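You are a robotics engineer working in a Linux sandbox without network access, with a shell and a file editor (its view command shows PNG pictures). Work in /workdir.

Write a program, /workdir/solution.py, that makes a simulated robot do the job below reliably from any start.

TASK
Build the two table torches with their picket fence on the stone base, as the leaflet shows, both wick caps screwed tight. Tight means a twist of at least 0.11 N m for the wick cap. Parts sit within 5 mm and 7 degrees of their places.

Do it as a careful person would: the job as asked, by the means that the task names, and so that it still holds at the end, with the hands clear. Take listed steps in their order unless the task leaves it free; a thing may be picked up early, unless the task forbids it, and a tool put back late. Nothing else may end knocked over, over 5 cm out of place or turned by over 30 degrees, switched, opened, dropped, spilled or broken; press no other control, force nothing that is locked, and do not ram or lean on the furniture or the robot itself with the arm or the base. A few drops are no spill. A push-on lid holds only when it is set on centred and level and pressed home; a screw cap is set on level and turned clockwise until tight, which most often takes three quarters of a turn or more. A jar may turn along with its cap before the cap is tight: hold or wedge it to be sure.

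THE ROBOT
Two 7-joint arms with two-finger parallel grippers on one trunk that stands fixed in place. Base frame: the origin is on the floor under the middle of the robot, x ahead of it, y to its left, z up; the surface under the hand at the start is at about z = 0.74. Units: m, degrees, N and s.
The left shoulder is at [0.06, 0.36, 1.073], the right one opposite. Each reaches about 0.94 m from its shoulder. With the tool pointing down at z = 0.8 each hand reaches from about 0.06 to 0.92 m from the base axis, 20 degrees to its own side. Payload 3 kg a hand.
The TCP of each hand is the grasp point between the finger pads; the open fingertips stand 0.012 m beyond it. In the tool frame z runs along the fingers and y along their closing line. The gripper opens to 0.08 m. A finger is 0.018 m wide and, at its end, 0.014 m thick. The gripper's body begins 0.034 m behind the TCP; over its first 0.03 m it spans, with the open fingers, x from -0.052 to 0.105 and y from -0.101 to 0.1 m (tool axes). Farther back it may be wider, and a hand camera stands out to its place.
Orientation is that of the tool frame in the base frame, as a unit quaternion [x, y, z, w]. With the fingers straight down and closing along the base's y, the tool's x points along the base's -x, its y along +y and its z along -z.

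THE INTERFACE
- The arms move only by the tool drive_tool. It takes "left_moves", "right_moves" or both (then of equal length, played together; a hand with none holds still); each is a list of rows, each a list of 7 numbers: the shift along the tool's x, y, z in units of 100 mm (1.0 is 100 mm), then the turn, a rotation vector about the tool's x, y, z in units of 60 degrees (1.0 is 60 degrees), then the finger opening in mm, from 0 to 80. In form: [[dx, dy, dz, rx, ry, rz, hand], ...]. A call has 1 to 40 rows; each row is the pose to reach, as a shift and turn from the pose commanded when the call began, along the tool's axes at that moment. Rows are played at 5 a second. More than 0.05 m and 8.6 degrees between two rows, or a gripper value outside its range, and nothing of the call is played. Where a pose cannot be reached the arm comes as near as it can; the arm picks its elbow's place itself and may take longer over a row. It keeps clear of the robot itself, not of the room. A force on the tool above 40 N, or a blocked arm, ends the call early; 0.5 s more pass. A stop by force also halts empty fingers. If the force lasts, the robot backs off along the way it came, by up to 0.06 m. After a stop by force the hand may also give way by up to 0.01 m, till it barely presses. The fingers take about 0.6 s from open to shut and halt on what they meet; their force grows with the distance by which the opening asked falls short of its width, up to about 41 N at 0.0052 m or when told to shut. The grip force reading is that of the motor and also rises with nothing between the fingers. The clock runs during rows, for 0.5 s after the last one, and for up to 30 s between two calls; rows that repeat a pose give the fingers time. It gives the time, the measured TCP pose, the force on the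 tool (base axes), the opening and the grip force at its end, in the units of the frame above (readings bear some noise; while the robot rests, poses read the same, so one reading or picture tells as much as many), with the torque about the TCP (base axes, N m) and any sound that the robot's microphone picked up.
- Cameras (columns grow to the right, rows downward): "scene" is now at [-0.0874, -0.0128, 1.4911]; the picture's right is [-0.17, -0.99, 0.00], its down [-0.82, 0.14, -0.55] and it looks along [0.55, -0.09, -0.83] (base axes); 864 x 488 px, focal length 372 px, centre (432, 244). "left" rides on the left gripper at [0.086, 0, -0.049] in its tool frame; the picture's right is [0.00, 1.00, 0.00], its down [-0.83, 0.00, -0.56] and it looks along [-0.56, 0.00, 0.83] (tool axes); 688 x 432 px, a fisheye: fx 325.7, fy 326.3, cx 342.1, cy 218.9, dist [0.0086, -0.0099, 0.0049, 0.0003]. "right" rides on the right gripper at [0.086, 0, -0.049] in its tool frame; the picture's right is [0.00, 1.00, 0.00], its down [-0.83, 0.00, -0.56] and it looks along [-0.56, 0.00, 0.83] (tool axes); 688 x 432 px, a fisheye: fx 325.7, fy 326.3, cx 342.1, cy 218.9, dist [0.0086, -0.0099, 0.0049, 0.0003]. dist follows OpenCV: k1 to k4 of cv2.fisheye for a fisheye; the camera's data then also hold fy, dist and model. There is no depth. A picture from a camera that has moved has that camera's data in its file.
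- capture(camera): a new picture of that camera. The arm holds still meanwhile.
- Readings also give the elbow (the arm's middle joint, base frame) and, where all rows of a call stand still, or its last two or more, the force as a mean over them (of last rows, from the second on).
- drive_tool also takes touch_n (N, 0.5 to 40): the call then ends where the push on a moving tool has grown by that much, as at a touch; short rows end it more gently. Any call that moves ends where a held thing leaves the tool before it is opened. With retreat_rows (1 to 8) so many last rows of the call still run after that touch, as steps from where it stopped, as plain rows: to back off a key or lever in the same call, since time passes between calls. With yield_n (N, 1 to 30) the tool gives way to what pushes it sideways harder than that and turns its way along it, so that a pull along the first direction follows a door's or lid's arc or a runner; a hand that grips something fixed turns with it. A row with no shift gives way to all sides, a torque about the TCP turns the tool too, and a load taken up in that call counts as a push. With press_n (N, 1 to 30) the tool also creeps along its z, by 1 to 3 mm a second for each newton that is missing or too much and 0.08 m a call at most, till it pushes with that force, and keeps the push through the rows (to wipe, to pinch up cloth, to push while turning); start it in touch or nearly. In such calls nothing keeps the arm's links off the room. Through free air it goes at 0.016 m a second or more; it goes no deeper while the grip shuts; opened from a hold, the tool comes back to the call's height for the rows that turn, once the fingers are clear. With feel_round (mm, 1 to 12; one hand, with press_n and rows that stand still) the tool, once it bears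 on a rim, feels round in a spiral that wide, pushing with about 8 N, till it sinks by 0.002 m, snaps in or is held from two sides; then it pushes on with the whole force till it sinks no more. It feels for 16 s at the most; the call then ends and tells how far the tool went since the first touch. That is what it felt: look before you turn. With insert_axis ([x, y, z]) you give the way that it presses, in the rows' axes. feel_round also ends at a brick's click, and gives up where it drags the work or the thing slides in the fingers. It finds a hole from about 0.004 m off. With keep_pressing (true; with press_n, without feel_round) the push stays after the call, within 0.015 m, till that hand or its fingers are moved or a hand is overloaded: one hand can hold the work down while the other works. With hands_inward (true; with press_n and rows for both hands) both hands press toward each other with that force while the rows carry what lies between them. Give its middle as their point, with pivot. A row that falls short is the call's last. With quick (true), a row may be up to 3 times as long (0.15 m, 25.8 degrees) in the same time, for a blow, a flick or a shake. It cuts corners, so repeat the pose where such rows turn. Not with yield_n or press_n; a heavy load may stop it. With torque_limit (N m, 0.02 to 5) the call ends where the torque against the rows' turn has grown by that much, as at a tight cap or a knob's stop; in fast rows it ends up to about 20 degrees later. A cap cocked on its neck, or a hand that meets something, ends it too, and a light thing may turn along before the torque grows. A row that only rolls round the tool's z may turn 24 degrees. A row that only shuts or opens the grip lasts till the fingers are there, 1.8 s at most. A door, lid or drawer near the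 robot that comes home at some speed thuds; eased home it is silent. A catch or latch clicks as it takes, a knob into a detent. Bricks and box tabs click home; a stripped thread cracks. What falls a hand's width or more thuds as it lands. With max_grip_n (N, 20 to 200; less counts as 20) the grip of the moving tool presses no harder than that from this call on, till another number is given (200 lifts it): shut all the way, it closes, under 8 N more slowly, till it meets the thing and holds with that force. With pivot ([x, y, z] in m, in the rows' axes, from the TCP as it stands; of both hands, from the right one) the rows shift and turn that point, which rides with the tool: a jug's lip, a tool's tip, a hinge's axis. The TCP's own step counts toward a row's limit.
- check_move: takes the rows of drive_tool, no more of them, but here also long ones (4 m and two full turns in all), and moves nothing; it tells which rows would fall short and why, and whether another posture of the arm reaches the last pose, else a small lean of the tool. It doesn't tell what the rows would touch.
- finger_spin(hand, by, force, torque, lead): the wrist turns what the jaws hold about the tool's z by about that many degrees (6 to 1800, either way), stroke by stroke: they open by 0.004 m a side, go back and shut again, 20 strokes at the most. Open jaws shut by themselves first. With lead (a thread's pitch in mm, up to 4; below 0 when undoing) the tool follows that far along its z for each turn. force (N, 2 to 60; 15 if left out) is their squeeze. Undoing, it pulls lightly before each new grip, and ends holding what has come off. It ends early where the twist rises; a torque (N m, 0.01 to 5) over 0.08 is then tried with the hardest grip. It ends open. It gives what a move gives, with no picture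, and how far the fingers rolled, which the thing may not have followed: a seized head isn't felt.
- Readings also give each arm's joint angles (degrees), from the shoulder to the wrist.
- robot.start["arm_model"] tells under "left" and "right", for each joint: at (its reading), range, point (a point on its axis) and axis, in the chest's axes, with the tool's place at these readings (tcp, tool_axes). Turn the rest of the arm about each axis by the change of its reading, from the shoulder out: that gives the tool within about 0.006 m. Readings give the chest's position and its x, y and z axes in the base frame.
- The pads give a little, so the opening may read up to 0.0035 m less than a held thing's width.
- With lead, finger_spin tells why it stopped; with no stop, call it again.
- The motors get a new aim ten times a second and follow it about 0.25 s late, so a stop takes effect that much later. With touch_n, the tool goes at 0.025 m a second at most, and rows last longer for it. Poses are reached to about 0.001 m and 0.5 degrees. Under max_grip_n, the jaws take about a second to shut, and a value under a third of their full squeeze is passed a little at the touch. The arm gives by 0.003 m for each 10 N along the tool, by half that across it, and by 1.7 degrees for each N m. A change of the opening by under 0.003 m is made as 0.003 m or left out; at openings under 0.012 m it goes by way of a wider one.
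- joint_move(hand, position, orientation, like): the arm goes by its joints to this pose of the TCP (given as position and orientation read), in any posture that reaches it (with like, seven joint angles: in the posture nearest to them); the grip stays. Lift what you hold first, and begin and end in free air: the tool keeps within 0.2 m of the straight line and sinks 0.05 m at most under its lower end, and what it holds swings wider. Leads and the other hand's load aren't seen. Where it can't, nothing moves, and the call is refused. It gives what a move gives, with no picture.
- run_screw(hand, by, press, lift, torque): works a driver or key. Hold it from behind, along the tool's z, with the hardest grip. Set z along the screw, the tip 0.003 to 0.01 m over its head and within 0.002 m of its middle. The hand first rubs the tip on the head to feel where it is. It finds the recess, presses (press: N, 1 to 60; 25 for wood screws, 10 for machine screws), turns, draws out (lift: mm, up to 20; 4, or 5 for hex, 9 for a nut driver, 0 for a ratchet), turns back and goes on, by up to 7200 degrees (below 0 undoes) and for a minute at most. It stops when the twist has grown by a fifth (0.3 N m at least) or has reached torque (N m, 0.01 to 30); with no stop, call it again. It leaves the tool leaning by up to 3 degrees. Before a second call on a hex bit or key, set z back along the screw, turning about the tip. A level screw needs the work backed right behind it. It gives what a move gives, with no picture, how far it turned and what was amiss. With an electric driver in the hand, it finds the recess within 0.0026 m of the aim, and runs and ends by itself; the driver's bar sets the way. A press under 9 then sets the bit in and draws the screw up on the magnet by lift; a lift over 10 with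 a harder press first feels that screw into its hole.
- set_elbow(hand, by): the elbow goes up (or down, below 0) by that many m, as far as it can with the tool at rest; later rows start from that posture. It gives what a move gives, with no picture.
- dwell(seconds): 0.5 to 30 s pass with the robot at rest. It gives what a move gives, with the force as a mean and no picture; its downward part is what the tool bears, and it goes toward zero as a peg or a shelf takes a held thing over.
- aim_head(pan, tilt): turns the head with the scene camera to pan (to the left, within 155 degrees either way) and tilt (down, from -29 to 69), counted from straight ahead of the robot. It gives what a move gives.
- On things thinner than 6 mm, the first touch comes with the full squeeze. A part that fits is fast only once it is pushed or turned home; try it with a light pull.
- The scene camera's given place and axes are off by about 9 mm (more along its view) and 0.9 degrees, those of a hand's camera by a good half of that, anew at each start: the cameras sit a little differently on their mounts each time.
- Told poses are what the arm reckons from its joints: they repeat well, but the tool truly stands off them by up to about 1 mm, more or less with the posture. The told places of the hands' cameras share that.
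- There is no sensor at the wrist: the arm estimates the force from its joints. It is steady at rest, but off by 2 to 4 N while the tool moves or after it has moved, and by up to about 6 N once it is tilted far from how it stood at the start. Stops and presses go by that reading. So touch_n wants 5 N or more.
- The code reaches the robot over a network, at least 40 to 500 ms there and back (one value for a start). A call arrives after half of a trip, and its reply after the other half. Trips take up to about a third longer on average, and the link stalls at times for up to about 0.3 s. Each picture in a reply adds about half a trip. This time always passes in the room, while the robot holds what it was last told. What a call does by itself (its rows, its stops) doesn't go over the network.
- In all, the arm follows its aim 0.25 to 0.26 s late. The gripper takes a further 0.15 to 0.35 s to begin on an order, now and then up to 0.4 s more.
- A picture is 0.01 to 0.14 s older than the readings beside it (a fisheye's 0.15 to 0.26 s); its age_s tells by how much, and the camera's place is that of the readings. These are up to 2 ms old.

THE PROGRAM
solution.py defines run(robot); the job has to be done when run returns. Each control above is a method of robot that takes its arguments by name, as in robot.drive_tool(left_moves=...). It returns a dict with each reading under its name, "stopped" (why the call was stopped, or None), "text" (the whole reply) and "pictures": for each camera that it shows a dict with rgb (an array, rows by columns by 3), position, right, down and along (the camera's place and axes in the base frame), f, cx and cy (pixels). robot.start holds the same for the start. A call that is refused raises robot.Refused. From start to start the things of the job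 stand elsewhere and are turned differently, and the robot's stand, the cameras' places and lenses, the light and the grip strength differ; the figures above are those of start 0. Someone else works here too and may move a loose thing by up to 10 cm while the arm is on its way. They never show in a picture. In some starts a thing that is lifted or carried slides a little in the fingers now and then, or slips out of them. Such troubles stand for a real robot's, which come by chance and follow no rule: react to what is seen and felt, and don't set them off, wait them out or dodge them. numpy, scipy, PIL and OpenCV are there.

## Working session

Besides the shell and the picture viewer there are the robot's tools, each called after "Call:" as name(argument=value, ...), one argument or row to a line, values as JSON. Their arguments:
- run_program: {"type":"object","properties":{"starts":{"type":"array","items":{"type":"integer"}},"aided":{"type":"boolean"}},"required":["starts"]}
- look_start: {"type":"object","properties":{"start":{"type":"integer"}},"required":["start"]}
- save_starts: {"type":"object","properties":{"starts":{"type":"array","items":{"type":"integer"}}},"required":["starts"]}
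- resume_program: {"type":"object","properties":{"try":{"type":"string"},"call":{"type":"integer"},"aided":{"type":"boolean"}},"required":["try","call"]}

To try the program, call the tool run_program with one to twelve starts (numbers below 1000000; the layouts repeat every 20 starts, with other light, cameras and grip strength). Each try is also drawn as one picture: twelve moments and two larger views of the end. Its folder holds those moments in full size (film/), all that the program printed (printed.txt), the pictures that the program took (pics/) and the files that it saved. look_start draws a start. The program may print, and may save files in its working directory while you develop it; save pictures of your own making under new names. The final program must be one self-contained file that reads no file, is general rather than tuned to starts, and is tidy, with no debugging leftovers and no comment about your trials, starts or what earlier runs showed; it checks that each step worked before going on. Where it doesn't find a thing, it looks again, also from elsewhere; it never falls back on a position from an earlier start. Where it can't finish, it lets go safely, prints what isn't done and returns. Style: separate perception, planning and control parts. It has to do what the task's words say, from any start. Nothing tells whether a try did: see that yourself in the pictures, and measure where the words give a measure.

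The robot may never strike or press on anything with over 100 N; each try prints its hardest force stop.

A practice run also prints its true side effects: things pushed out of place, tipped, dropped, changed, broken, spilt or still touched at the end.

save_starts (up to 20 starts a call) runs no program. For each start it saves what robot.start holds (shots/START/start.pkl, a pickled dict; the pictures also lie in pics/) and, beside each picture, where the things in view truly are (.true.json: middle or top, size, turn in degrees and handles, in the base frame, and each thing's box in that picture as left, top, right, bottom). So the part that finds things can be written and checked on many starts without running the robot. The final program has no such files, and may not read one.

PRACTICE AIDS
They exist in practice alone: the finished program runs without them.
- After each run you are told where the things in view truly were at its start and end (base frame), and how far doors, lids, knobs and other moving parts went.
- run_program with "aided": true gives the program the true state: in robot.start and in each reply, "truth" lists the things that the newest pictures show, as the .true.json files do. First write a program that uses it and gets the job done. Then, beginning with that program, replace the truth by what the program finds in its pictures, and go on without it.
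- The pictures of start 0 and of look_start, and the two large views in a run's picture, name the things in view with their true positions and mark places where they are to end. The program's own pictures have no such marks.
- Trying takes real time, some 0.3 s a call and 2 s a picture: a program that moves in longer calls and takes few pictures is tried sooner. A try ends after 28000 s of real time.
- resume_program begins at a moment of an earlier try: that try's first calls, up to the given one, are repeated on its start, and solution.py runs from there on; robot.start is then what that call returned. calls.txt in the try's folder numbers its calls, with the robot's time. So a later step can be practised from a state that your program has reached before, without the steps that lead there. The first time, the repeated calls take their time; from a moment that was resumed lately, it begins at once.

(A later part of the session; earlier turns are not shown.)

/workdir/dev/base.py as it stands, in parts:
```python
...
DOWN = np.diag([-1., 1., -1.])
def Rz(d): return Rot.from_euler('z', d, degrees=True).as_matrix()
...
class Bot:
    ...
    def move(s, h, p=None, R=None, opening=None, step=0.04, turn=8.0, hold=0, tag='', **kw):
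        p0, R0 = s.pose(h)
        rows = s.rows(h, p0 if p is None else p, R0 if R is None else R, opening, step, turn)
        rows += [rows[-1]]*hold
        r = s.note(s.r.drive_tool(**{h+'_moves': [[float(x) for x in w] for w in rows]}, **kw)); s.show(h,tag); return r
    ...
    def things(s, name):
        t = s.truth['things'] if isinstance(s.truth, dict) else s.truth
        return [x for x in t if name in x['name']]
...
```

```bash
cd /workdir; cut -c1-330 runs/012_start10/log.txt
```

```text
{'stopped': None, 'text': 'right hand would fall short: row 2 (row 2: the arm would meet the other arm; short by 0.393 m and 0.0 degrees; no clear posture reaches the last pose from here)', 'right hand would fall short': 'row 2 (row 2: the arm would meet the other arm; short by 0.393 m and 0.0 degrees; no clear posture reaches t
[394.1] grip r p=[0.5014 0.1003 0.9914] yaw=73.7 z=[-0.013  0.01 ] F=[1.2, 0.4, -1.4] Tz=0.02 w=0.0306 g=26.2
   step 0 yaw 71.4 Tz 0.24 oT -0.26 F [0.7, -0.6, -1.8] None []
   step 1 yaw 68.4 Tz 0.27 oT -0.27 F [1.9, -0.2, -0.9] None []
   step 2 yaw 65.3 Tz 0.29 oT -0.29 F [4.3, -0.2, -1.0] None []
   step 3 yaw 62.7 Tz 0.47 oT -0.47 F [3.1, 2.4, -0.3] None []
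  T [('cap', [0.5, 0.099, 0.983], -85.0, 1), ('canister', [0.501, 0.099, 0.944], 121.0, 1), ('basket', [0.5, 0.099, 0.91], 31.0, 1)]
   step 4 yaw 59.3 Tz 0.23 oT -0.31 F [3.1, 1.9, -2.6] None []
   step 5 yaw 56.2 Tz 0.16 oT -0.24 F [3.5, 2.9, -1.4] None []
   step 6 yaw 53.1 Tz 0.18 oT -0.25 F [4.7, 2.7, -1.7] None []
   step 7 yaw 50.2 Tz 0.1 oT -0.4 F [5.4, 2.4, -2.5] None []
  T [('cap', [0.5, 0.099, 0.983], -85.0, 1), ('canister', [0.5, 0.099, 0.944], 121.0, 1), ('basket', [0.5, 0.099, 0.91], 32.0, 1)]
   step 8 yaw 47.5 Tz 0.2 oT -0.5 F [5.2, 2.6, -1.8] None []
   step 9 yaw 44.2 Tz 0.03 oT -0.28 F [3.1, 0.2, -1.4] None []
   step 10 yaw 41.2 Tz -0.04 oT -0.01 F [3.4, 1.3, -1.5] None []
   step 11 yaw 38.3 Tz 0.11 oT -0.02 F [2.8, 0.7, -1.6] None []
  T [('cap', [0.501, 0.099, 0.983], -85.0, 1), ('canister', [0.501, 0.1, 0.944], 121.0, 1), ('basket', [0.5, 0.099, 0.91], 32.0, 1)]
[412.5] grip r p=[0.5015 0.1    0.9915] yaw=37.8 z=[-0.011  0.013] F=[2.0, -0.2, -2.3] Tz=-0.04 w=0.0481 g=0.1
  oT [0.31, -0.06, 0.01]
  T [('cap', [0.501, 0.099, 0.983], -85.0, 1), ('canister', [0.501, 0.1, 0.944], 121.0, 1), ('basket', [0.5, 0.1, 0.91], 32.0, 1)]
[414.0]  r p=[0.5011 0.1004 1.0512] yaw=37.8 z=[-0.011  0.013] F=[2.7, -0.4, -0.2] Tz=0.16 w=0.0481 g=0.1
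[416.1] J r p=[ 0.4507 -0.1608  1.0512] yaw=90.2 z=[-0.     0.003] F=[1.8, 1.7, -2.6] Tz=0.08 w=0.0511 g=0.1 j=[16, -18, 10, 141, 4, 57, -66] e=[ 0.04 -0.35  1.4 ]
[417.6] grip l p=[0.5006 0.1024 0.9655] yaw=135.1 z=[ 0.005 -1.   ] F=[-0.9, 2.8, 0.6] Tz=0.02 w=0.0597 g=0.0
[418.7] J l p=[0.4999 0.1624 0.9655] yaw=-180.0 z=[ 0.008 -1.   ] F=[-1.9, 2.0, -1.0] Tz=0.05 w=0.0597 g=0.2 j=[32, 18, -34, 140, 94, 99, -155] e=[0.22 0.31 1.35]
[420.7] J l p=[0.4712 0.2205 0.9995] yaw=-90.3 z=[ 0.002 -0.708] F=[-1.1, 1.9, 1.6] Tz=0.02 w=0.0597 g=0.1 j=[36, -15, -30, 149, 52, 51, -120] e=[0.08 0.4  1.4 ]
[422.7] J l p=[0.4196 0.2596 1.05  ] yaw=-90.0 z=[-0.001  0.004] F=[-2.0, 0.7, 0.0] Tz=-0.08 w=0.0597 g=0.0 j=[20, -30, -4, 151, -2, 58, -72] e=[-0.02  0.39  1.39]
[424.6] J l p=[0.4199 0.2603 1.0507] yaw=-44.7 z=[-0.003 -0.003] F=[-2.4, 1.7, -0.9] Tz=-0.16 w=0.0597 g=0.1 j=[11, -30, 4, 151, 2, 59, -31] e=[-0.02  0.37  1.39]
  T [('cap', [0.501, 0.101, 0.983], -85.0, 0), ('canister', [0.501, 0.101, 0.944], 121.0, 0), ('basket', [0.5, 0.1, 0.91], 32.0, 0)]
[426.1]  r p=[ 0.4722 -0.1409  1.0498] yaw=89.8 z=[-0.004 -0.001] F=[1.4, -2.1, -3.2] Tz=0.13 w=0.0511 g=0.1
[428.0] J r p=[ 0.4725 -0.1408  0.8203] yaw=90.0 z=[-0.001 -0.001] F=[1.3, 1.8, 0.4] Tz=0.21 w=0.0511 g=0.0 j=[17, 16, 10, 143, -7, 22, -57] e=[ 0.21 -0.3   1.35]
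[430.4]  r p=[ 0.4723 -0.1416  0.76  ] yaw=89.8 z=[-0.003  0.   ] F=[-0.1, 0.2, 0.0] Tz=0.18 w=0.0511 g=0.0
[432.0] grip r p=[ 0.4714 -0.1417  0.7597] yaw=89.8 z=[-0.003  0.   ] F=[1.5, 0.4, -0.3] Tz=0.16 w=0.0312 g=26.4
[434.4]  r p=[ 0.4717 -0.1408  1.0306] yaw=90.0 z=[ 0.    -0.003] F=[1.2, 0.3, -3.0] Tz=0.03 w=0.0312 g=26.0
{'name': 'wick cap', 'centre': [0.472, -0.14, 1.027], 'size': [0.032, 0.032, 0.033], 'yaw': 149.0, 'tilt': 0, 'foot_top_z': [1.01, 1.044]}
[ 0.499 -0.04   0.944] [ 0.0003  0.0008 -0.0036]
[437.3]  r p=[ 0.499  -0.0889  1.0302] yaw=45.3 z=[-0.     0.006] F=[1.9, -0.8, -2.1] Tz=0.09 w=0.0312 g=26.1
[438.7]  r p=[ 0.5031 -0.0402  1.0112] yaw=45.3 z=[-0.002 -0.001] F=[0.2, 1.7, -0.8] Tz=0.15 w=0.0312 g=26.1
[439.6]  r p=[ 0.5033 -0.0404  1.0027] yaw=45.2 z=[-0.003  0.001] F=[2.1, -0.2, -1.3] Tz=0.24 w=0.0312 g=25.9
[442.0] touch0.004 r p=[ 0.5035 -0.0394  0.9958] yaw=45.2 z=[-0.003  0.001] F=[1.5, -0.4, -0.1] Tz=0.22 w=0.0312 g=25.9
      ['stopped in row 8 (right hand): the force on the tool changed by as much as was asked']
  T [('cap', [0.504, -0.039, 0.992], 104.0, 0), ('canister', [0.499, -0.04, 0.943], -79.0, 0), ('basket', [0.5, -0.04, 0.91], 142.0, 0)]
[443.2]  r p=[ 0.5031 -0.0403  1.0058] yaw=45.2 z=[-0.003  0.001] F=[2.4, -1.4, -3.3] Tz=0.09 w=0.0312 g=25.5
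[444.1]  r p=[ 0.5022 -0.0401  1.0114] yaw=45.2 z=[-0.003  0.001] F=[2.1, -1.2, -3.3] Tz=0.09 w=0.0312 g=26.0
[445.0]  r p=[ 0.5023 -0.0404  1.0041] yaw=45.2 z=[-0.002 -0.001] F=[3.7, 1.1, -2.9] Tz=0.3 w=0.0312 g=26.0
[447.2] touch0.003 r p=[ 0.5022 -0.0396  0.996 ] yaw=45.2 z=[-0.003  0.001] F=[1.6, 0.4, -1.1] Tz=0.14 w=0.0312 g=26.0
      ['stopped in row 8 (right hand): the force on the tool changed by as much as was asked']
  T [('cap', [0.502, -0.039, 0.993], 104.0, 0), ('canister', [0.5, -0.04, 0.944], -79.0, 0), ('basket', [0.5, -0.04, 0.91], 142.0, 0)]
[448.4]  r p=[ 0.5017 -0.0397  1.0055] yaw=45.2 z=[-0.003  0.001] F=[2.9, 0.5, -2.3] Tz=0.07 w=0.0312 g=26.7
[449.3]  r p=[ 0.5014 -0.0396  1.0124] yaw=45.2 z=[-0.003  0.001] F=[2.1, 0.7, -2.9] Tz=0.07 w=0.0312 g=26.0
[450.2]  r p=[ 0.5011 -0.0403  1.0029] yaw=45.2 z=[-0.003  0.001] F=[1.9, 0.5, 0.0] Tz=0.28 w=0.0312 g=26.3
[453.1] touch0.002 r p=[ 0.5017 -0.0396  0.9935] yaw=45.2 z=[-0.003  0.001] F=[1.7, 0.0, -0.9] Tz=0.05 w=0.0312 g=26.2
      ['stopped in row 10 (right hand): the force on the tool changed by as much as was asked']
  T [('cap', [0.502, -0.04, 0.99], 104.0, 0), ('canister', [0.501, -0.04, 0.943], -79.0, 0), ('basket', [0.5, -0.04, 0.91], 142.0, 0)]
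[454.9] grip r p=[ 0.5005 -0.0398  0.9935] yaw=45.2 z=[-0.003  0.001] F=[2.2, 0.0, -2.0] Tz=0.04 w=0.0502 g=0.0
  T [('cap', [0.501, -0.04, 0.99], 104.0, 0), ('canister', [0.501, -0.04, 0.944], -79.0, 0), ('basket', [0.5, -0.04, 0.91], 142.0, 0)]
[456.3]  r p=[ 0.5007 -0.0403  1.0432] yaw=45.2 z=[-0.003  0.001] F=[2.5, -0.2, -2.9] Tz=0.17 w=0.0502 g=0.0
  T [('cap', [0.501, -0.04, 0.99], 104.0, 0), ('canister', [0.501, -0.04, 0.944], -79.0, 0), ('basket', [0.5, -0.04, 0.91], 142.0, 0)]
[458.5] J r p=[ 0.4699 -0.1706  1.0296] yaw=90.0 z=[0.003 0.   ] F=[1.9, -1.2, -2.4] Tz=0.21 w=0.0502 g=0.0 j=[13, -14, 12, 140, 3, 53, -68] e=[ 0.06 -0.34  1.4 ]
[460.6] J r p=[ 0.4903 -0.1293  1.0003] yaw=89.7 z=[-0.003  0.707] F=[1.1, -2.6, -1.6] Tz=-0.02 w=0.0502 g=0.0 j=[21, -7, -4, 143, 63, 48, -118] e=[ 0.1  -0.35  1.4 ]
[462.7] J r p=[ 0.5    -0.1101  0.9654] yaw=-180.0 z=[0. 1.] F=[0.6, -3.1, -3.4] Tz=-0.1 w=0.056 g=0.1 j=[14, 16, -8, 139, 97, 89, -154] e=[ 0.22 -0.33  1.35]
[465.3] J r p=[ 0.5007 -0.0433  0.9653] yaw=0.1 z=[-0.002  1.   ] F=[-2.6, -5.9, -3.8] Tz=-0.48 w=0.056 g=0.0 j=[19, 17, -3, 136, 104, 84, -154] e=[ 0.22 -0.31  1.35]
[467.4] grip r p=[ 0.5008 -0.043   0.9654] yaw=-180.0 z=[0. 1.] F=[-2.5, -5.7, -4.0] Tz=-0.47 w=0.0409 g=25.8
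  T [('cap', [0.501, -0.04, 0.99], 104.0, 0), ('canister', [0.501, -0.04, 0.944], -79.0, 0), ('basket', [0.5, -0.04, 0.91], 142.0, 0)]
[470.0] J l p=[ 0.5003 -0.0108  1.0508] yaw=-44.9 z=[-0.003  0.003] F=[-1.2, 0.6, 0.0] Tz=-0.06 w=0.0477 g=0.0 j=[20, 6, 20, 114, -2, 60, -3] e=[0.16 0.29 1.38]
  T [('cap', [0.501, -0.04, 0.99], 104.0, 0), ('canister', [0.501, -0.04, 0.944], -79.0, 0), ('basket', [0.5, -0.04, 0.91], 142.0, 0)]
[471.2] J l p=[ 0.5016 -0.0394  1.0301] yaw=-44.9 z=[-0.001  0.003] F=[-1.2, 0.7, 2.7] Tz=-0.05 w=0.0477 g=0.1 j=[22, 11, 21, 111, -5, 59, 0] e=[0.18 0.28 1.37]
[472.8] J l p=[ 0.5011 -0.0405  0.9928] yaw=-44.9 z=[-0.002  0.001] F=[-1.1, 0.3, 2.5] Tz=0.03 w=0.0477 g=0.2 j=[23, 14, 21, 114, -6, 54, 1] e=[0.19 0.28 1.36]
[515.9] finger_spin l p=[ 0.5003 -0.0396  0.9874] yaw=134.8 z=[-0.007 -0.006] F=[-2.2, 0.9, 0.3] Tz=-0.07 w=0.0483 g=0.0
      ['fingers rolled: 720.0', 'strokes: 5']
   R [-0.06, -0.43, -0.46] [-1.8, -3.3, -1.7]
  T [('cap', [0.501, -0.04, 0.985], 104.0, 0), ('canister', [0.501, -0.04, 0.944], -79.0, 0), ('basket', [0.5, -0.04, 0.91], 143.0, 0)]
[553.6] finger_spin l p=[ 0.5    -0.0387  0.9861] yaw=-163.4 z=[-0.012 -0.004] F=[-3.0, 0.5, 0.2] Tz=-0.11 w=0.0477 g=0.1
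      ['fingers rolled: 352.0', 'strokes: 4', 'stopped: the twist at the wrist rose to the torque asked for']
   R [0.26, -0.34, -0.12] [0.4, -5.8, -3.3]
  T [('cap', [0.5, -0.04, 0.983], 109.0, 0), ('canister', [0.501, -0.04, 0.944], -79.0, 0), ('basket', [0.5, -0.041, 0.91], 141.0, 0)]
[555.6] grip l p=[ 0.5001 -0.0387  0.9863] yaw=-163.6 z=[-0.011 -0.006] F=[-1.2, -1.8, -1.0] Tz=-0.07 w=0.031 g=26.5
   step 0 yaw -166.0 Tz 0.1 oT -0.35 F [-2.0, 0.4, 1.4] None []
   step 1 yaw -169.1 Tz 0.25 oT -0.33 F [-0.3, -0.2, 0.1] None []
   step 2 yaw -171.9 Tz 0.21 oT -0.44 F [-1.1, 0.2, 0.7] None []
   step 3 yaw -175.1 Tz 0.28 oT -0.43 F [-1.4, 0.9, 0.4] None []
  T [('cap', [0.5, -0.039, 0.983], 103.0, 1), ('canister', [0.5, -0.04, 0.944], -79.0, 1), ('basket', [0.5, -0.04, 0.91], 141.0, 0)]
   step 4 yaw -177.7 Tz 0.34 oT -0.46 F [-2.2, -1.5, 0.3] None []
   step 5 yaw 179.3 Tz 0.41 oT -0.57 F [-1.2, -0.8, 1.9] None []
   step 6 yaw 176.4 Tz 0.31 oT -0.56 F [-2.3, 1.0, 1.6] None []
   step 7 yaw 173.3 Tz 0.34 oT -0.52 F [-2.3, 0.8, 1.0] None []
  T [('cap', [0.5, -0.039, 0.983], 103.0, 1), ('canister', [0.5, -0.04, 0.944], -79.0, 1), ('basket', [0.5, -0.04, 0.91], 141.0, 0)]
[568.2] grip l p=[ 0.5009 -0.0389  0.9865] yaw=173.0 z=[-0.01  -0.001] F=[-0.7, 1.9, 0.5] Tz=0.07 w=0.0475 g=0.0
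  oT [0.28, -0.34, -0.2]
  T [('cap', [0.5, -0.04, 0.983], 104.0, 0), ('canister', [0.5, -0.04, 0.944], -79.0, 0), ('basket', [0.5, -0.041, 0.91], 141.0, 0)]
[569.6]  l p=[ 0.4997 -0.0388  1.0465] yaw=172.8 z=[-0.01  -0.003] F=[-2.6, 0.7, 0.7] Tz=-0.03 w=0.0479 g=0.1
[571.1] grip r p=[ 0.5005 -0.0431  0.9657] yaw=-135.0 z=[-0.001  1.   ] F=[-0.4, -4.1, -2.8] Tz=-0.17 w=0.0599 g=0.0
[572.4]  r p=[ 0.5002 -0.1032  0.9655] yaw=-135.0 z=[-0.001  1.   ] F=[-1.8, -5.4, -3.1] Tz=-0.3 w=0.0599 g=0.1
  T [('cap', [0.5, -0.04, 0.983], 104.0, 0), ('canister', [0.5, -0.04, 0.944], -79.0, 0), ('basket', [0.5, -0.041, 0.91], 141.0, 0)]
  T [('cap', [0.501, 0.101, 0.983], -85.0, 0), ('canister', [0.501, 0.101, 0.944], 121.0, 0), ('basket', [0.5, 0.1, 0.91], 32.0, 0)]
```

```bash
cd /workdir
cat > dev/exp.py <<'E'
def run(robot):
    import json
    b = Bot(robot); L='left'; Rr='right'
    c=np.array(b.things('stone')[0]['centre']); T={}
    def snap(h):
        b.snap(h)
        for t in b.things(''): T[t['name']+str(t['centre'])]=t
    ST=[(-0.14,0.33,1.05,0),(-0.04,0.34,1.05,-70),(-0.04,0.09,0.99,-80),(-0.08,0.04,0.96,0),(-0.05,0.02,1.02,75),(-0.14,0.33,1.05,0)]
    def go(h,st,**k):
        s=1 if h==L else -1
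        b.move(h,[c[0]+st[0],c[1]+s*st[1],st[2]],Rz(s*st[3])@DOWN,step=0.048,turn=8.4,tag='J',**k)
    go(L,ST[0]); go(Rr,ST[0]); snap('scene')
    for h in (Rr,L):
        snap(h)
        for st in ST[1:5]: go(h,st); snap(h)
        go(h,ST[5])
    json.dump(list(T.values()),open('truth.json','w'))
E
cat dev/base.py dev/exp.py > solution.py
```

```text
(no output)
```

Call:
run_program(
  starts=[0,4,5,7,9,17,18,11],
  aided=true,
)

```text
start 0: the program ran to its end; ended at 32 s after 23 calls; force stops 0; side effects: none; picture: runs/013_start0/film.png
truly, at the start (base frame, m): small picket fence middle [0.316, 0.067, 0.779], turned -76.0 degrees; bamboo cane middle [0.398, 0.288, 0.816], turned -88.0 degrees; torch basket middle [0.321, 0.275, 0.784], turned -9.0 degrees; torch canister middle [0.552, -0.244, 0.773], turned -41.0 degrees; bamboo cane middle [0.401, 0.224, 0.816], turned -88.0 degrees; torch basket middle [0.541, 0.221, 0.784], turned 168.0 degrees; torch canister middle [0.376, -0.29, 0.773], turned 103.0 degrees; wick cap middle [0.359, -0.41, 0.756], turned 6.0 degrees; wick cap middle [0.492, -0.394, 0.756], turned 177.0 degrees; leaflet middle [0.729, -0.26, 0.873], turned -87.0 degrees; cane holder middle [0.399, 0.256, 0.755], turned -88.0 degrees; pink rugby ball middle [0.6, 0.36, 0.796], turned -87.0 degrees; torch base stone middle [0.45, -0.02, 0.758], turned -90.0 degrees
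truly, at the end (base frame, m): small picket fence middle [0.316, 0.067, 0.779], turned -76.0 degrees; bamboo cane middle [0.398, 0.288, 0.816], turned -88.0 degrees; torch basket middle [0.321, 0.275, 0.784], turned -9.0 degrees; torch canister middle [0.552, -0.244, 0.773], turned -41.0 degrees; bamboo cane middle [0.401, 0.224, 0.816], turned -88.0 degrees; torch basket middle [0.541, 0.221, 0.784], turned 168.0 degrees; torch canister middle [0.376, -0.29, 0.773], turned 103.0 degrees; wick cap middle [0.359, -0.41, 0.756], turned 6.0 degrees; wick cap middle [0.492, -0.394, 0.756], turned 177.0 degrees; cane holder middle [0.399, 0.256, 0.755], turned -88.0 degrees; pink rugby ball middle [0.6, 0.36, 0.796], turned -87.0 degrees

start 4: the program ran to its end; ended at 29 s after 23 calls; force stops 0; side effects: none; picture: runs/013_start4/film.png
truly, at the start (base frame, m): small picket fence middle [0.471, -0.098, 0.779], turned 100.0 degrees; bamboo cane middle [0.593, 0.265, 0.816], turned -89.0 degrees; torch basket middle [0.496, 0.202, 0.784], turned -146.0 degrees; torch canister middle [0.768, 0.098, 0.773], turned 66.0 degrees; bamboo cane middle [0.595, 0.201, 0.816], turned -89.0 degrees; torch basket middle [0.552, 0.392, 0.784], turned -140.0 degrees; torch canister middle [0.674, -0.215, 0.773], turned -16.0 degrees; wick cap middle [0.486, -0.314, 0.756], turned -171.0 degrees; wick cap middle [0.465, -0.248, 0.756], turned -85.0 degrees; cane holder middle [0.594, 0.233, 0.755], turned -89.0 degrees; torch base stone middle [0.6, 0.03, 0.758], turned -90.0 degrees; pink rugby ball middle [0.75, 0.41, 0.796], turned -87.0 degrees; leaflet middle [0.935, -0.205, 0.873], turned -84.0 degrees
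truly, at the end (base frame, m): small picket fence middle [0.471, -0.098, 0.779], turned 100.0 degrees; bamboo cane middle [0.593, 0.265, 0.816], turned -89.0 degrees; torch basket middle [0.496, 0.202, 0.784], turned -146.0 degrees; torch canister middle [0.768, 0.098, 0.773], turned 66.0 degrees; bamboo cane middle [0.595, 0.201, 0.816], turned -89.0 degrees; torch basket middle [0.552, 0.392, 0.784], turned -140.0 degrees; torch canister middle [0.674, -0.215, 0.773], turned -16.0 degrees; wick cap middle [0.486, -0.314, 0.756], turned -171.0 degrees; wick cap middle [0.465, -0.248, 0.756], turned -85.0 degrees; cane holder middle [0.594, 0.233, 0.755], turned -89.0 degrees; pink rugby ball middle [0.75, 0.41, 0.796], turned -87.0 degrees

start 5: the program ran to its end; ended at 30 s after 23 calls; force stops 0; side effects: none; picture: runs/013_start5/film.png
truly, at the start (base frame, m): small picket fence middle [0.317, -0.017, 0.779], turned -83.0 degrees; bamboo cane middle [0.57, 0.193, 0.816], turned -76.0 degrees; torch basket middle [0.469, 0.385, 0.784], turned 37.0 degrees; torch canister middle [0.449, -0.251, 0.773], turned -29.0 degrees; bamboo cane middle [0.586, 0.131, 0.816], turned -76.0 degrees; torch basket middle [0.398, 0.228, 0.784], turned -69.0 degrees; torch canister middle [0.521, -0.294, 0.773], turned -91.0 degrees; wick cap middle [0.545, -0.159, 0.756], turned 35.0 degrees; wick cap middle [0.385, -0.326, 0.756], turned -141.0 degrees; pink rugby ball middle [0.6, 0.36, 0.796], turned -87.0 degrees; cane holder middle [0.578, 0.162, 0.755], turned -76.0 degrees; torch base stone middle [0.45, -0.02, 0.758], turned -90.0 degrees; leaflet middle [0.741, -0.314, 0.873], turned -85.0 degrees
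truly, at the end (base frame, m): small picket fence middle [0.317, -0.017, 0.779], turned -83.0 degrees; bamboo cane middle [0.57, 0.193, 0.816], turned -76.0 degrees; torch basket middle [0.469, 0.385, 0.784], turned 37.0 degrees; torch canister middle [0.449, -0.251, 0.773], turned -29.0 degrees; bamboo cane middle [0.586, 0.131, 0.816], turned -76.0 degrees; torch basket middle [0.398, 0.228, 0.784], turned -69.0 degrees; torch canister middle [0.521, -0.294, 0.773], turned -91.0 degrees; wick cap middle [0.545, -0.159, 0.756], turned 35.0 degrees; wick cap middle [0.385, -0.326, 0.756], turned -141.0 degrees; pink rugby ball middle [0.6, 0.36, 0.796], turned -87.0 degrees; cane holder middle [0.578, 0.162, 0.755], turned -76.0 degrees; torch base stone middle [0.45, -0.02, 0.758], turned -90.0 degrees

start 7: the program ran to its end; ended at 35 s after 23 calls; force stops 0; side effects: none; picture: runs/013_start7/film.png
truly, at the start (base frame, m): small picket fence middle [0.382, -0.015, 0.779], turned -96.0 degrees; bamboo cane middle [0.548, 0.245, 0.816], turned -84.0 degrees; torch basket middle [0.455, 0.257, 0.784], turned -139.0 degrees; torch canister middle [0.571, -0.242, 0.773], turned -3.0 degrees; bamboo cane middle [0.554, 0.181, 0.816], turned -84.0 degrees; torch basket middle [0.421, 0.359, 0.784], turned 91.0 degrees; torch canister middle [0.666, -0.237, 0.773], turned -78.0 degrees; wick cap middle [0.454, 0.067, 0.756], turned -47.0 degrees; wick cap middle [0.449, -0.009, 0.756], turned 69.0 degrees; cane holder middle [0.551, 0.213, 0.755], turned -84.0 degrees; torch base stone middle [0.55, -0.02, 0.758], turned -90.0 degrees; pink rugby ball middle [0.7, 0.36, 0.796], turned -87.0 degrees
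truly, at the end (base frame, m): small picket fence middle [0.382, -0.015, 0.779], turned -96.0 degrees; bamboo cane middle [0.548, 0.245, 0.816], turned -84.0 degrees; torch basket middle [0.455, 0.257, 0.784], turned -139.0 degrees; torch canister middle [0.571, -0.242, 0.773], turned -3.0 degrees; bamboo cane middle [0.554, 0.181, 0.816], turned -84.0 degrees; torch basket middle [0.421, 0.359, 0.784], turned 91.0 degrees; torch canister middle [0.666, -0.237, 0.773], turned -78.0 degrees; wick cap middle [0.454, 0.067, 0.756], turned -47.0 degrees; wick cap middle [0.449, -0.009, 0.756], turned 69.0 degrees; cane holder middle [0.551, 0.213, 0.755], turned -84.0 degrees; pink rugby ball middle [0.7, 0.36, 0.796], turned -87.0 degrees

start 9: the program ran to its end; ended at 34 s after 23 calls; force stops 0; side effects: pressed on wallx+ with the arm or base; picture: runs/013_start9/film.png
truly, at the start (base frame, m): small picket fence middle [0.361, -0.092, 0.779], turned -115.0 degrees; bamboo cane middle [0.491, 0.288, 0.816], turned -52.0 degrees; torch basket middle [0.397, 0.351, 0.784], turned 173.0 degrees; torch canister middle [0.473, -0.374, 0.773], turned -8.0 degrees; bamboo cane middle [0.53, 0.237, 0.816], turned -52.0 degrees; torch basket middle [0.516, 0.394, 0.784], turned -42.0 degrees; torch canister middle [0.601, -0.158, 0.773], turned 38.0 degrees; wick cap middle [0.619, 0.053, 0.756], turned -124.0 degrees; wick cap middle [0.461, -0.264, 0.756], turned -57.0 degrees; pink rugby ball middle [0.65, 0.41, 0.796], turned -87.0 degrees; leaflet middle [0.781, -0.202, 0.873], turned -90.0 degrees; torch base stone middle [0.5, 0.03, 0.758], turned -90.0 degrees; cane holder middle [0.51, 0.263, 0.755], turned -52.0 degrees
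truly, at the end (base frame, m): small picket fence middle [0.361, -0.092, 0.779], turned -115.0 degrees; bamboo cane middle [0.491, 0.288, 0.816], turned -52.0 degrees; torch basket middle [0.397, 0.351, 0.784], turned 173.0 degrees; torch canister middle [0.473, -0.374, 0.773], turned -8.0 degrees; bamboo cane middle [0.53, 0.237, 0.816], turned -52.0 degrees; torch basket middle [0.516, 0.394, 0.784], turned -42.0 degrees; torch canister middle [0.601, -0.158, 0.773], turned 38.0 degrees; wick cap middle [0.619, 0.053, 0.756], turned -124.0 degrees; wick cap middle [0.461, -0.264, 0.756], turned -57.0 degrees; cane holder middle [0.51, 0.263, 0.755], turned -52.0 degrees; torch base stone middle [0.5, 0.03, 0.758], turned -90.0 degrees; pink rugby ball middle [0.65, 0.41, 0.796], turned -87.0 degrees; leaflet middle [0.781, -0.202, 0.873], turned -90.0 degrees

start 17: the program ran to its end; ended at 41 s after 23 calls; force stops 0; side effects: none; picture: runs/013_start17/film.png
truly, at the start (base frame, m): small picket fence middle [0.381, -0.097, 0.779], turned 79.0 degrees; bamboo cane middle [0.485, 0.357, 0.816], turned -89.0 degrees; torch basket middle [0.66, 0.175, 0.784], turned -58.0 degrees; torch canister middle [0.571, -0.279, 0.773], turned -95.0 degrees; bamboo cane middle [0.487, 0.293, 0.816], turned -89.0 degrees; torch basket middle [0.393, 0.315, 0.784], turned 150.0 degrees; torch canister middle [0.437, -0.357, 0.773], turned 116.0 degrees; wick cap middle [0.539, -0.138, 0.756], turned -28.0 degrees; wick cap middle [0.508, -0.257, 0.756], turned 24.0 degrees; torch base stone middle [0.5, 0.03, 0.758], turned -90.0 degrees; leaflet middle [0.738, -0.231, 0.873], turned -84.0 degrees; cane holder middle [0.486, 0.325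, 0.755], turned -89.0 degrees; pink rugby ball middle [0.65, 0.41, 0.796], turned -87.0 degrees
truly, at the end (base frame, m): small picket fence middle [0.381, -0.097, 0.779], turned 79.0 degrees; bamboo cane middle [0.485, 0.357, 0.816], turned -89.0 degrees; torch basket middle [0.66, 0.175, 0.784], turned -58.0 degrees; torch canister middle [0.571, -0.279, 0.773], turned -95.0 degrees; bamboo cane middle [0.487, 0.293, 0.816], turned -89.0 degrees; torch basket middle [0.393, 0.315, 0.784], turned 150.0 degrees; torch canister middle [0.437, -0.357, 0.773], turned 116.0 degrees; wick cap middle [0.539, -0.138, 0.756], turned -28.0 degrees; wick cap middle [0.508, -0.257, 0.756], turned 24.0 degrees; cane holder middle [0.486, 0.325, 0.755], turned -89.0 degrees; pink rugby ball middle [0.65, 0.41, 0.796], turned -87.0 degrees; torch base stone middle [0.5, 0.03, 0.758], turned -90.0 degrees; leaflet middle [0.738, -0.231, 0.873], turned -84.0 degrees

start 18: the program ran to its end; ended at 31 s after 23 calls; force stops 0; side effects: none; picture: runs/013_start18/film.png
truly, at the start (base frame, m): small picket fence middle [0.637, -0.007, 0.779], turned -99.0 degrees; bamboo cane middle [0.76, 0.267, 0.816], turned -76.0 degrees; torch basket middle [0.624, 0.199, 0.784], turned 130.0 degrees; torch canister middle [0.73, -0.271, 0.773], turned 24.0 degrees; bamboo cane middle [0.775, 0.205, 0.816], turned -76.0 degrees; torch basket middle [0.632, 0.297, 0.784], turned 2.0 degrees; torch canister middle [0.596, -0.256, 0.773], turned -98.0 degrees; wick cap middle [0.723, -0.199, 0.756], turned 39.0 degrees; wick cap middle [0.642, -0.181, 0.756], turned 178.0 degrees; torch base stone middle [0.75, -0.02, 0.758], turned -90.0 degrees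; cane holder middle [0.768, 0.236, 0.755], turned -76.0 degrees
truly, at the end (base frame, m): small picket fence middle [0.637, -0.007, 0.779], turned -99.0 degrees; bamboo cane middle [0.76, 0.267, 0.816], turned -76.0 degrees; torch basket middle [0.624, 0.199, 0.784], turned 130.0 degrees; torch canister middle [0.73, -0.271, 0.773], turned 24.0 degrees; bamboo cane middle [0.775, 0.205, 0.816], turned -76.0 degrees; torch basket middle [0.632, 0.297, 0.784], turned 2.0 degrees; torch canister middle [0.596, -0.256, 0.773], turned -98.0 degrees; wick cap middle [0.723, -0.199, 0.756], turned 39.0 degrees; wick cap middle [0.642, -0.181, 0.756], turned 178.0 degrees; cane holder middle [0.768, 0.236, 0.755], turned -76.0 degrees; pink rugby ball middle [0.9, 0.36, 0.796], turned -87.0 degrees

start 11: the program crashed; ended at 0 s after 1 calls; force stops 0; side effects: none; picture: runs/013_start11/film.png
truly, at the start (base frame, m): small picket fence middle [0.417, -0.028, 0.779], turned -88.0 degrees; bamboo cane middle [0.657, 0.147, 0.816], turned -75.0 degrees; torch basket middle [0.401, 0.199, 0.784], turned -95.0 degrees; torch canister middle [0.488, -0.251, 0.773], turned -94.0 degrees; bamboo cane middle [0.674, 0.085, 0.816], turned -75.0 degrees; torch basket middle [0.516, 0.312, 0.784], turned 50.0 degrees; torch canister middle [0.558, -0.283, 0.773], turned -138.0 degrees; wick cap middle [0.588, -0.196, 0.756], turned -179.0 degrees; wick cap middle [0.426, -0.168, 0.756], turned 64.0 degrees; pink rugby ball middle [0.7, 0.36, 0.796], turned -87.0 degrees; cane holder middle [0.666, 0.116, 0.755], turned -75.0 degrees; leaflet middle [0.823, -0.203, 0.873], turned -89.0 degrees; torch base stone middle [0.55, -0.02, 0.758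], turned -90.0 degrees
truly, at the end (base frame, m): small picket fence middle [0.417, -0.028, 0.779], turned -88.0 degrees; bamboo cane middle [0.657, 0.147, 0.816], turned -75.0 degrees; torch basket middle [0.401, 0.199, 0.784], turned -95.0 degrees; torch canister middle [0.488, -0.251, 0.773], turned -94.0 degrees; bamboo cane middle [0.674, 0.085, 0.816], turned -75.0 degrees; torch basket middle [0.516, 0.312, 0.784], turned 50.0 degrees; torch canister middle [0.558, -0.283, 0.773], turned -138.0 degrees; wick cap middle [0.588, -0.196, 0.756], turned -179.0 degrees; wick cap middle [0.426, -0.168, 0.756], turned 64.0 degrees; pink rugby ball middle [0.7, 0.36, 0.796], turned -87.0 degrees; cane holder middle [0.666, 0.116, 0.755], turned -75.0 degrees; leaflet middle [0.823, -0.203, 0.873], turned -89.0 degrees; torch base stone middle [0.55, -0.02, 0.758], turned -90.0 degrees
Traceback (most recent call last):
  File "solution.py", line 74, in run
    go(L,ST[0]); go(Rr,ST[0]); snap('scene')
    ~~^^^^^^^^^
  File "solution.py", line 73, in go
    b.move(h,[c[0]+st[0],c[1]+s*st[1],st[2]],Rz(s*st[3])@DOWN,step=0.048,turn=8.4,tag='J',**k)
    ~~~~~~^^^^^^^^^^^^^^^^^^^^^^^^^^^^^^^^^^^^^^^^^^^^^^^^^^^^^^^^^^^^^^^^^^^^^^^^^^^^^^^^^^^^
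  File "solution.py", line 52, in move
    r = s.note(s.r.drive_tool(**{h+'_moves': [[float(x) for x in w] for w in rows]}, **kw)); s.show(h,tag); return r
               ~~~~~~~~~~~~~~^^^^^^^^^^^^^^^^^^^^^^^^^^^^^^^^^^^^^^^^^^^^^^^^^^^^^^^^^^^^^
Refused: 80.10000000000001 is not a number from 0 to 80
```

```bash
cd /workdir; ls -l --time-style=full-iso runs | tail -9
```

```text
drwxr-xr-x 4 agent agent 4096 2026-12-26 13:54:34.954173048 +0000 012_start10
drwxr-xr-x 4 agent agent 4096 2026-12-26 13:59:06.090184484 +0000 013_start0
drwxr-xr-x 4 agent agent 4096 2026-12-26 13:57:47.602181174 +0000 013_start11
drwxr-xr-x 4 agent agent 4096 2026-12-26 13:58:46.382183653 +0000 013_start17
drwxr-xr-x 4 agent agent 4096 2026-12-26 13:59:07.002184523 +0000 013_start18
drwxr-xr-x 4 agent agent 4096 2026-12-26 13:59:05.010184439 +0000 013_start4
drwxr-xr-x 4 agent agent 4096 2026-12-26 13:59:06.814184515 +0000 013_start5
drwxr-xr-x 4 agent agent 4096 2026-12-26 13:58:42.846183504 +0000 013_start7
drwxr-xr-x 4 agent agent 4096 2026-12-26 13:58:42.854183504 +0000 013_start9
```

```bash
cd /workdir; cut -c1-260 runs/013_start9/log.txt; echo; cut -c1-260 runs/013_start17/log.txt; echo; cut -c1-260 runs/013_start0/log.txt; ls runs/013_start9/pics
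```

```text
[1.6] J l p=[0.3607 0.3605 1.0486] yaw=0.0 z=[ 0.006 -0.002] F=[-0.6, -0.4, 0.1] Tz=-0.02 w=0.0799 g=0.1 j=[1, -46, -1, 162, -1, 63, 1] e=[-0.11  0.36  1.35]
[3.5] J r p=[ 0.3589 -0.2995  1.0497] yaw=-0.1 z=[0.002 0.002] F=[1.9, 1.3, -0.6] Tz=0.06 w=0.0799 g=0.0 j=[14, -45, -2, 161, -2, 63, 13] e=[-0.1  -0.4   1.36]
[6.5] J r p=[ 0.4609 -0.3097  1.051 ] yaw=70.3 z=[-0.004 -0.001] F=[0.6, -0.2, -1.4] Tz=0.14 w=0.0799 g=0.0 j=[28, -25, -20, 146, -10, 58, -55] e=[ 0.02 -0.41  1.39]
[9.6] J r p=[ 0.4604 -0.0613  0.9903] yaw=79.7 z=[ 0.006 -0.001] F=[1.6, -0.5, -0.6] Tz=-0.05 w=0.0799 g=0.1 j=[41, -2, -4, 134, 0, 48, -43] e=[ 0.12 -0.32  1.39]
[13.5] J r p=[ 0.42   -0.0091  0.9596] yaw=0.3 z=[-0.002 -0.004] F=[0.3, 0.1, -0.1] Tz=0.09 w=0.0799 g=0.1 j=[43, 1, 1, 135, 0, 44, 44] e=[ 0.12 -0.3   1.39]
[16.3] J r p=[0.4499 0.0097 1.0192] yaw=-75.5 z=[0.001 0.002] F=[1.4, 1.7, -2.5] Tz=0.08 w=0.0799 g=0.0 j=[42, 2, 1, 125, 0, 54, 119] e=[ 0.13 -0.3   1.39]
[20.5] J r p=[ 0.3865 -0.2044  1.032 ] yaw=-21.3 z=[-0.007 -0.005] F=[0.4, 0.5, -0.2] Tz=0.05 w=0.0799 g=0.1 j=[39, -31, -14, 154, -8, 57, 54] e=[-0.   -0.43  1.39]
      ['the right forearm leant on something, up to 188 N', 'stopped in row 8 (right hand): the arm was blocked (forearm on something outside)']
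[23.3] J l p=[0.4601 0.3697 1.0497] yaw=-70.2 z=[ 0.002 -0.001] F=[-1.7, -0.3, -0.4] Tz=-0.05 w=0.0799 g=0.1 j=[17, -26, -17, 147, -9, 58, -65] e=[0.   0.4  1.39]
[25.5] J l p=[0.4597 0.1203 0.9898] yaw=-79.9 z=[-0.002  0.007] F=[-1.7, -0.2, -1.8] Tz=0.04 w=0.0799 g=0.1 j=[31, -7, 0, 140, 0, 48, -49] e=[0.1  0.34 1.4 ]
[28.4] J l p=[0.4203 0.0705 0.9598] yaw=0.0 z=[ 0.006 -0.008] F=[-0.4, 0.2, 0.4] Tz=0.03 w=0.0799 g=0.1 j=[29, -5, 9, 143, 2, 42, 38] e=[0.1  0.32 1.4 ]
[31.2] J l p=[0.4502 0.05   1.0211] yaw=75.5 z=[-0.001  0.004] F=[-1.1, 1.5, -1.0] Tz=-0.05 w=0.0799 g=0.1 j=[25, -5, 13, 132, 1, 53, 113] e=[0.1  0.32 1.4 ]
[34.0] J l p=[0.3623 0.3599 1.0485] yaw=-0.9 z=[-0.008 -0.008] F=[-1.0, -1.4, -0.9] Tz=-0.04 w=0.0799 g=0.1 j=[22, -48, -21, 161, -16, 66, 13] e=[-0.1   0.45  1.34]

[2.1] J l p=[0.3594 0.3597 1.0498] yaw=0.0 z=[ 0.002 -0.002] F=[-0.5, -0.2, 0.2] Tz=-0.01 w=0.0799 g=0.1 j=[8, -46, -8, 162, -6, 64, 5] e=[-0.11  0.4   1.35]
[5.0] J r p=[ 0.3601 -0.3008  1.0508] yaw=-0.0 z=[0. 0.] F=[-1.0, 1.2, 0.8] Tz=0.03 w=0.0799 g=0.1 j=[7, -44, 4, 161, 3, 63, 9] e=[-0.1  -0.38  1.36]
[10.0] J r p=[ 0.46   -0.3103  1.0496] yaw=69.8 z=[0.004 0.001] F=[-0.7, 1.0, 2.6] Tz=-0.04 w=0.0799 g=0.0 j=[20, -25, -13, 147, -6, 57, -58] e=[ 0.01 -0.4   1.39]
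[13.0] J r p=[ 0.4587 -0.0589  0.9889] yaw=80.0 z=[-0.005  0.003] F=[-0.3, 0.7, 2.0] Tz=0.0 w=0.0799 g=0.1 j=[34, -2, 3, 134, 0, 48, -43] e=[ 0.12 -0.32  1.39]
[16.7] J r p=[ 0.4203 -0.0112  0.9602] yaw=0.1 z=[ 0.002 -0.004] F=[-0.8, -0.2, 1.9] Tz=0.05 w=0.0799 g=0.0 j=[36, 1, 8, 135, 0, 44, 44] e=[ 0.12 -0.3   1.39]
[20.1] J r p=[0.4499 0.0098 1.0206] yaw=-75.3 z=[-0.003 -0.   ] F=[-0.4, 0.9, 0.6] Tz=-0.03 w=0.0799 g=0.2 j=[36, 2, 8, 124, 0, 54, 119] e=[ 0.13 -0.3   1.39]
[24.2] J r p=[ 0.3807 -0.2317  1.0405] yaw=-15.7 z=[-0.001  0.004] F=[-0.8, 0.2, 2.8] Tz=-0.11 w=0.0799 g=0.0 j=[31, -35, -9, 156, -6, 58, 42] e=[-0.03 -0.43  1.38]
      ['the right forearm leant on something, up to 66 N', 'stopped in row 9 (right hand): the arm was blocked (forearm on something outside)']
[27.7] J l p=[0.4599 0.3698 1.05  ] yaw=-70.3 z=[-0.005 -0.004] F=[0.4, 0.1, 0.0] Tz=0.04 w=0.0799 g=0.1 j=[25, -27, -25, 147, -13, 59, -61] e=[0.01 0.42 1.39]
[30.6] J l p=[0.4615 0.119  0.9885] yaw=-79.8 z=[0.005 0.006] F=[0.5, -0.3, 0.5] Tz=0.03 w=0.0799 g=0.0 j=[40, -7, -9, 140, -2, 47, -47] e=[0.1  0.34 1.4 ]
[34.1] J l p=[0.4202 0.0714 0.9604] yaw=0.3 z=[ 0.    -0.002] F=[0.9, 0.1, 0.1] Tz=0.09 w=0.0799 g=0.1 j=[38, -5, 1, 143, 0, 42, 39] e=[0.1  0.33 1.4 ]
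[37.6] J l p=[0.4499 0.0494 1.0207] yaw=74.7 z=[-0.    -0.003] F=[0.2, -0.3, -1.1] Tz=0.01 w=0.0799 g=0.2 j=[33, -5, 6, 132, 1, 53, 113] e=[0.1  0.32 1.39]
[41.3] J l p=[0.3601 0.3603 1.0498] yaw=-0.2 z=[0.    0.004] F=[0.1, 0.6, -1.5] Tz=0.02 w=0.0799 g=0.1 j=[29, -51, -27, 161, -23, 68, 20] e=[-0.1   0.49  1.33]

[1.6] J l p=[0.3101 0.3099 1.0497] yaw=0.0 z=[ 0.004 -0.004] F=[0.3, -1.3, 0.0] Tz=0.12 w=0.08 g=0.0 j=[12, -58, 0, 168, 0, 70, 12] e=[-0.16  0.41  1.31]
[4.1] J r p=[ 0.3097 -0.3499  1.05  ] yaw=-0.0 z=[0.002 0.002] F=[1.0, 1.0, -0.1] Tz=-0.12 w=0.08 g=0.1 j=[3, -59, -1, 168, -1, 70, 3] e=[-0.17 -0.37  1.31]
[7.1] J r p=[ 0.4102 -0.36    1.0501] yaw=70.0 z=[-0.004 -0.001] F=[-1.1, 0.6, -0.4] Tz=-0.09 w=0.08 g=0.0 j=[20, -36, -19, 154, -13, 61, -59] e=[-0.05 -0.43  1.37]
[9.2] J r p=[ 0.4097 -0.1096  0.9893] yaw=79.7 z=[ 0.005 -0.003] F=[-1.7, -1.0, -0.1] Tz=-0.04 w=0.08 g=0.1 j=[37, -14, -2, 147, -1, 47, -43] e=[ 0.07 -0.36  1.4 ]
[12.1] J r p=[ 0.3697 -0.0606  0.9602] yaw=0.3 z=[-0.002 -0.004] F=[0.1, -0.8, -0.5] Tz=-0.11 w=0.08 g=0.0 j=[32, -10, 12, 148, 3, 42, 41] e=[ 0.07 -0.33  1.4 ]
[14.9] J r p=[ 0.4005 -0.0398  1.0207] yaw=-75.2 z=[0.001 0.004] F=[-1.4, -0.7, -1.4] Tz=-0.21 w=0.08 g=0.0 j=[23, -11, 20, 138, 5, 52, 115] e=[ 0.06 -0.33  1.4 ]
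[17.6] J r p=[ 0.3108 -0.3503  1.0492] yaw=0.5 z=[-0.004  0.006] F=[-0.1, 2.0, 0.2] Tz=-0.11 w=0.08 g=0.0 j=[22, -61, -19, 168, -17, 73, 17] e=[-0.15 -0.47  1.29]
[20.5] J l p=[0.41   0.3199 1.0505] yaw=-69.9 z=[-0.002 -0.003] F=[-1.2, 1.9, -1.4] Tz=0.16 w=0.08 g=0.0 j=[27, -36, -20, 154, -13, 61, -53] e=[-0.04  0.44  1.37]
[22.6] J l p=[0.4093 0.0698 0.9896] yaw=-79.9 z=[0.004 0.007] F=[-1.8, 1.2, -0.8] Tz=-0.01 w=0.08 g=0.0 j=[44, -9, -4, 142, -1, 47, -39] e=[0.08 0.34 1.4 ]
[25.6] J l p=[0.3699 0.0203 0.9597] yaw=-0.2 z=[ 0.002 -0.002] F=[-0.1, 0.0, 0.5] Tz=0.16 w=0.08 g=0.2 j=[40, -6, 7, 143, 1, 42, 47] e=[0.09 0.32 1.39]
[28.8] J l p=[0.4007 0.001  1.0201] yaw=75.0 z=[-0.002 -0.001] F=[-1.2, 0.1, 1.4] Tz=0.15 w=0.08 g=0.0 j=[18, -6, 28, 133, 4, 53, 119] e=[0.08 0.31 1.4 ]
[32.3] J l p=[0.3106 0.309  1.0494] yaw=-0.0 z=[0.004 0.   ] F=[0.2, -0.5, -0.3] Tz=0.03 w=0.08 g=0.1 j=[20, -58, -8, 168, -8, 70, 18] e=[-0.15  0.45  1.31]
000_left.json
000_left.png
000_right.json
000_right.png
000_scene.json
000_scene.png
003_scene.json
003_scene.png
004_right.json
004_right.png
006_right.json
006_right.png
009_right.json
009_right.png
011_right.json
011_right.png
014_right.json
014_right.png
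016_left.json
016_left.png
019_left.json
019_left.png
021_left.json
021_left.png
024_left.json
024_left.png
026_left.json
026_left.png
```

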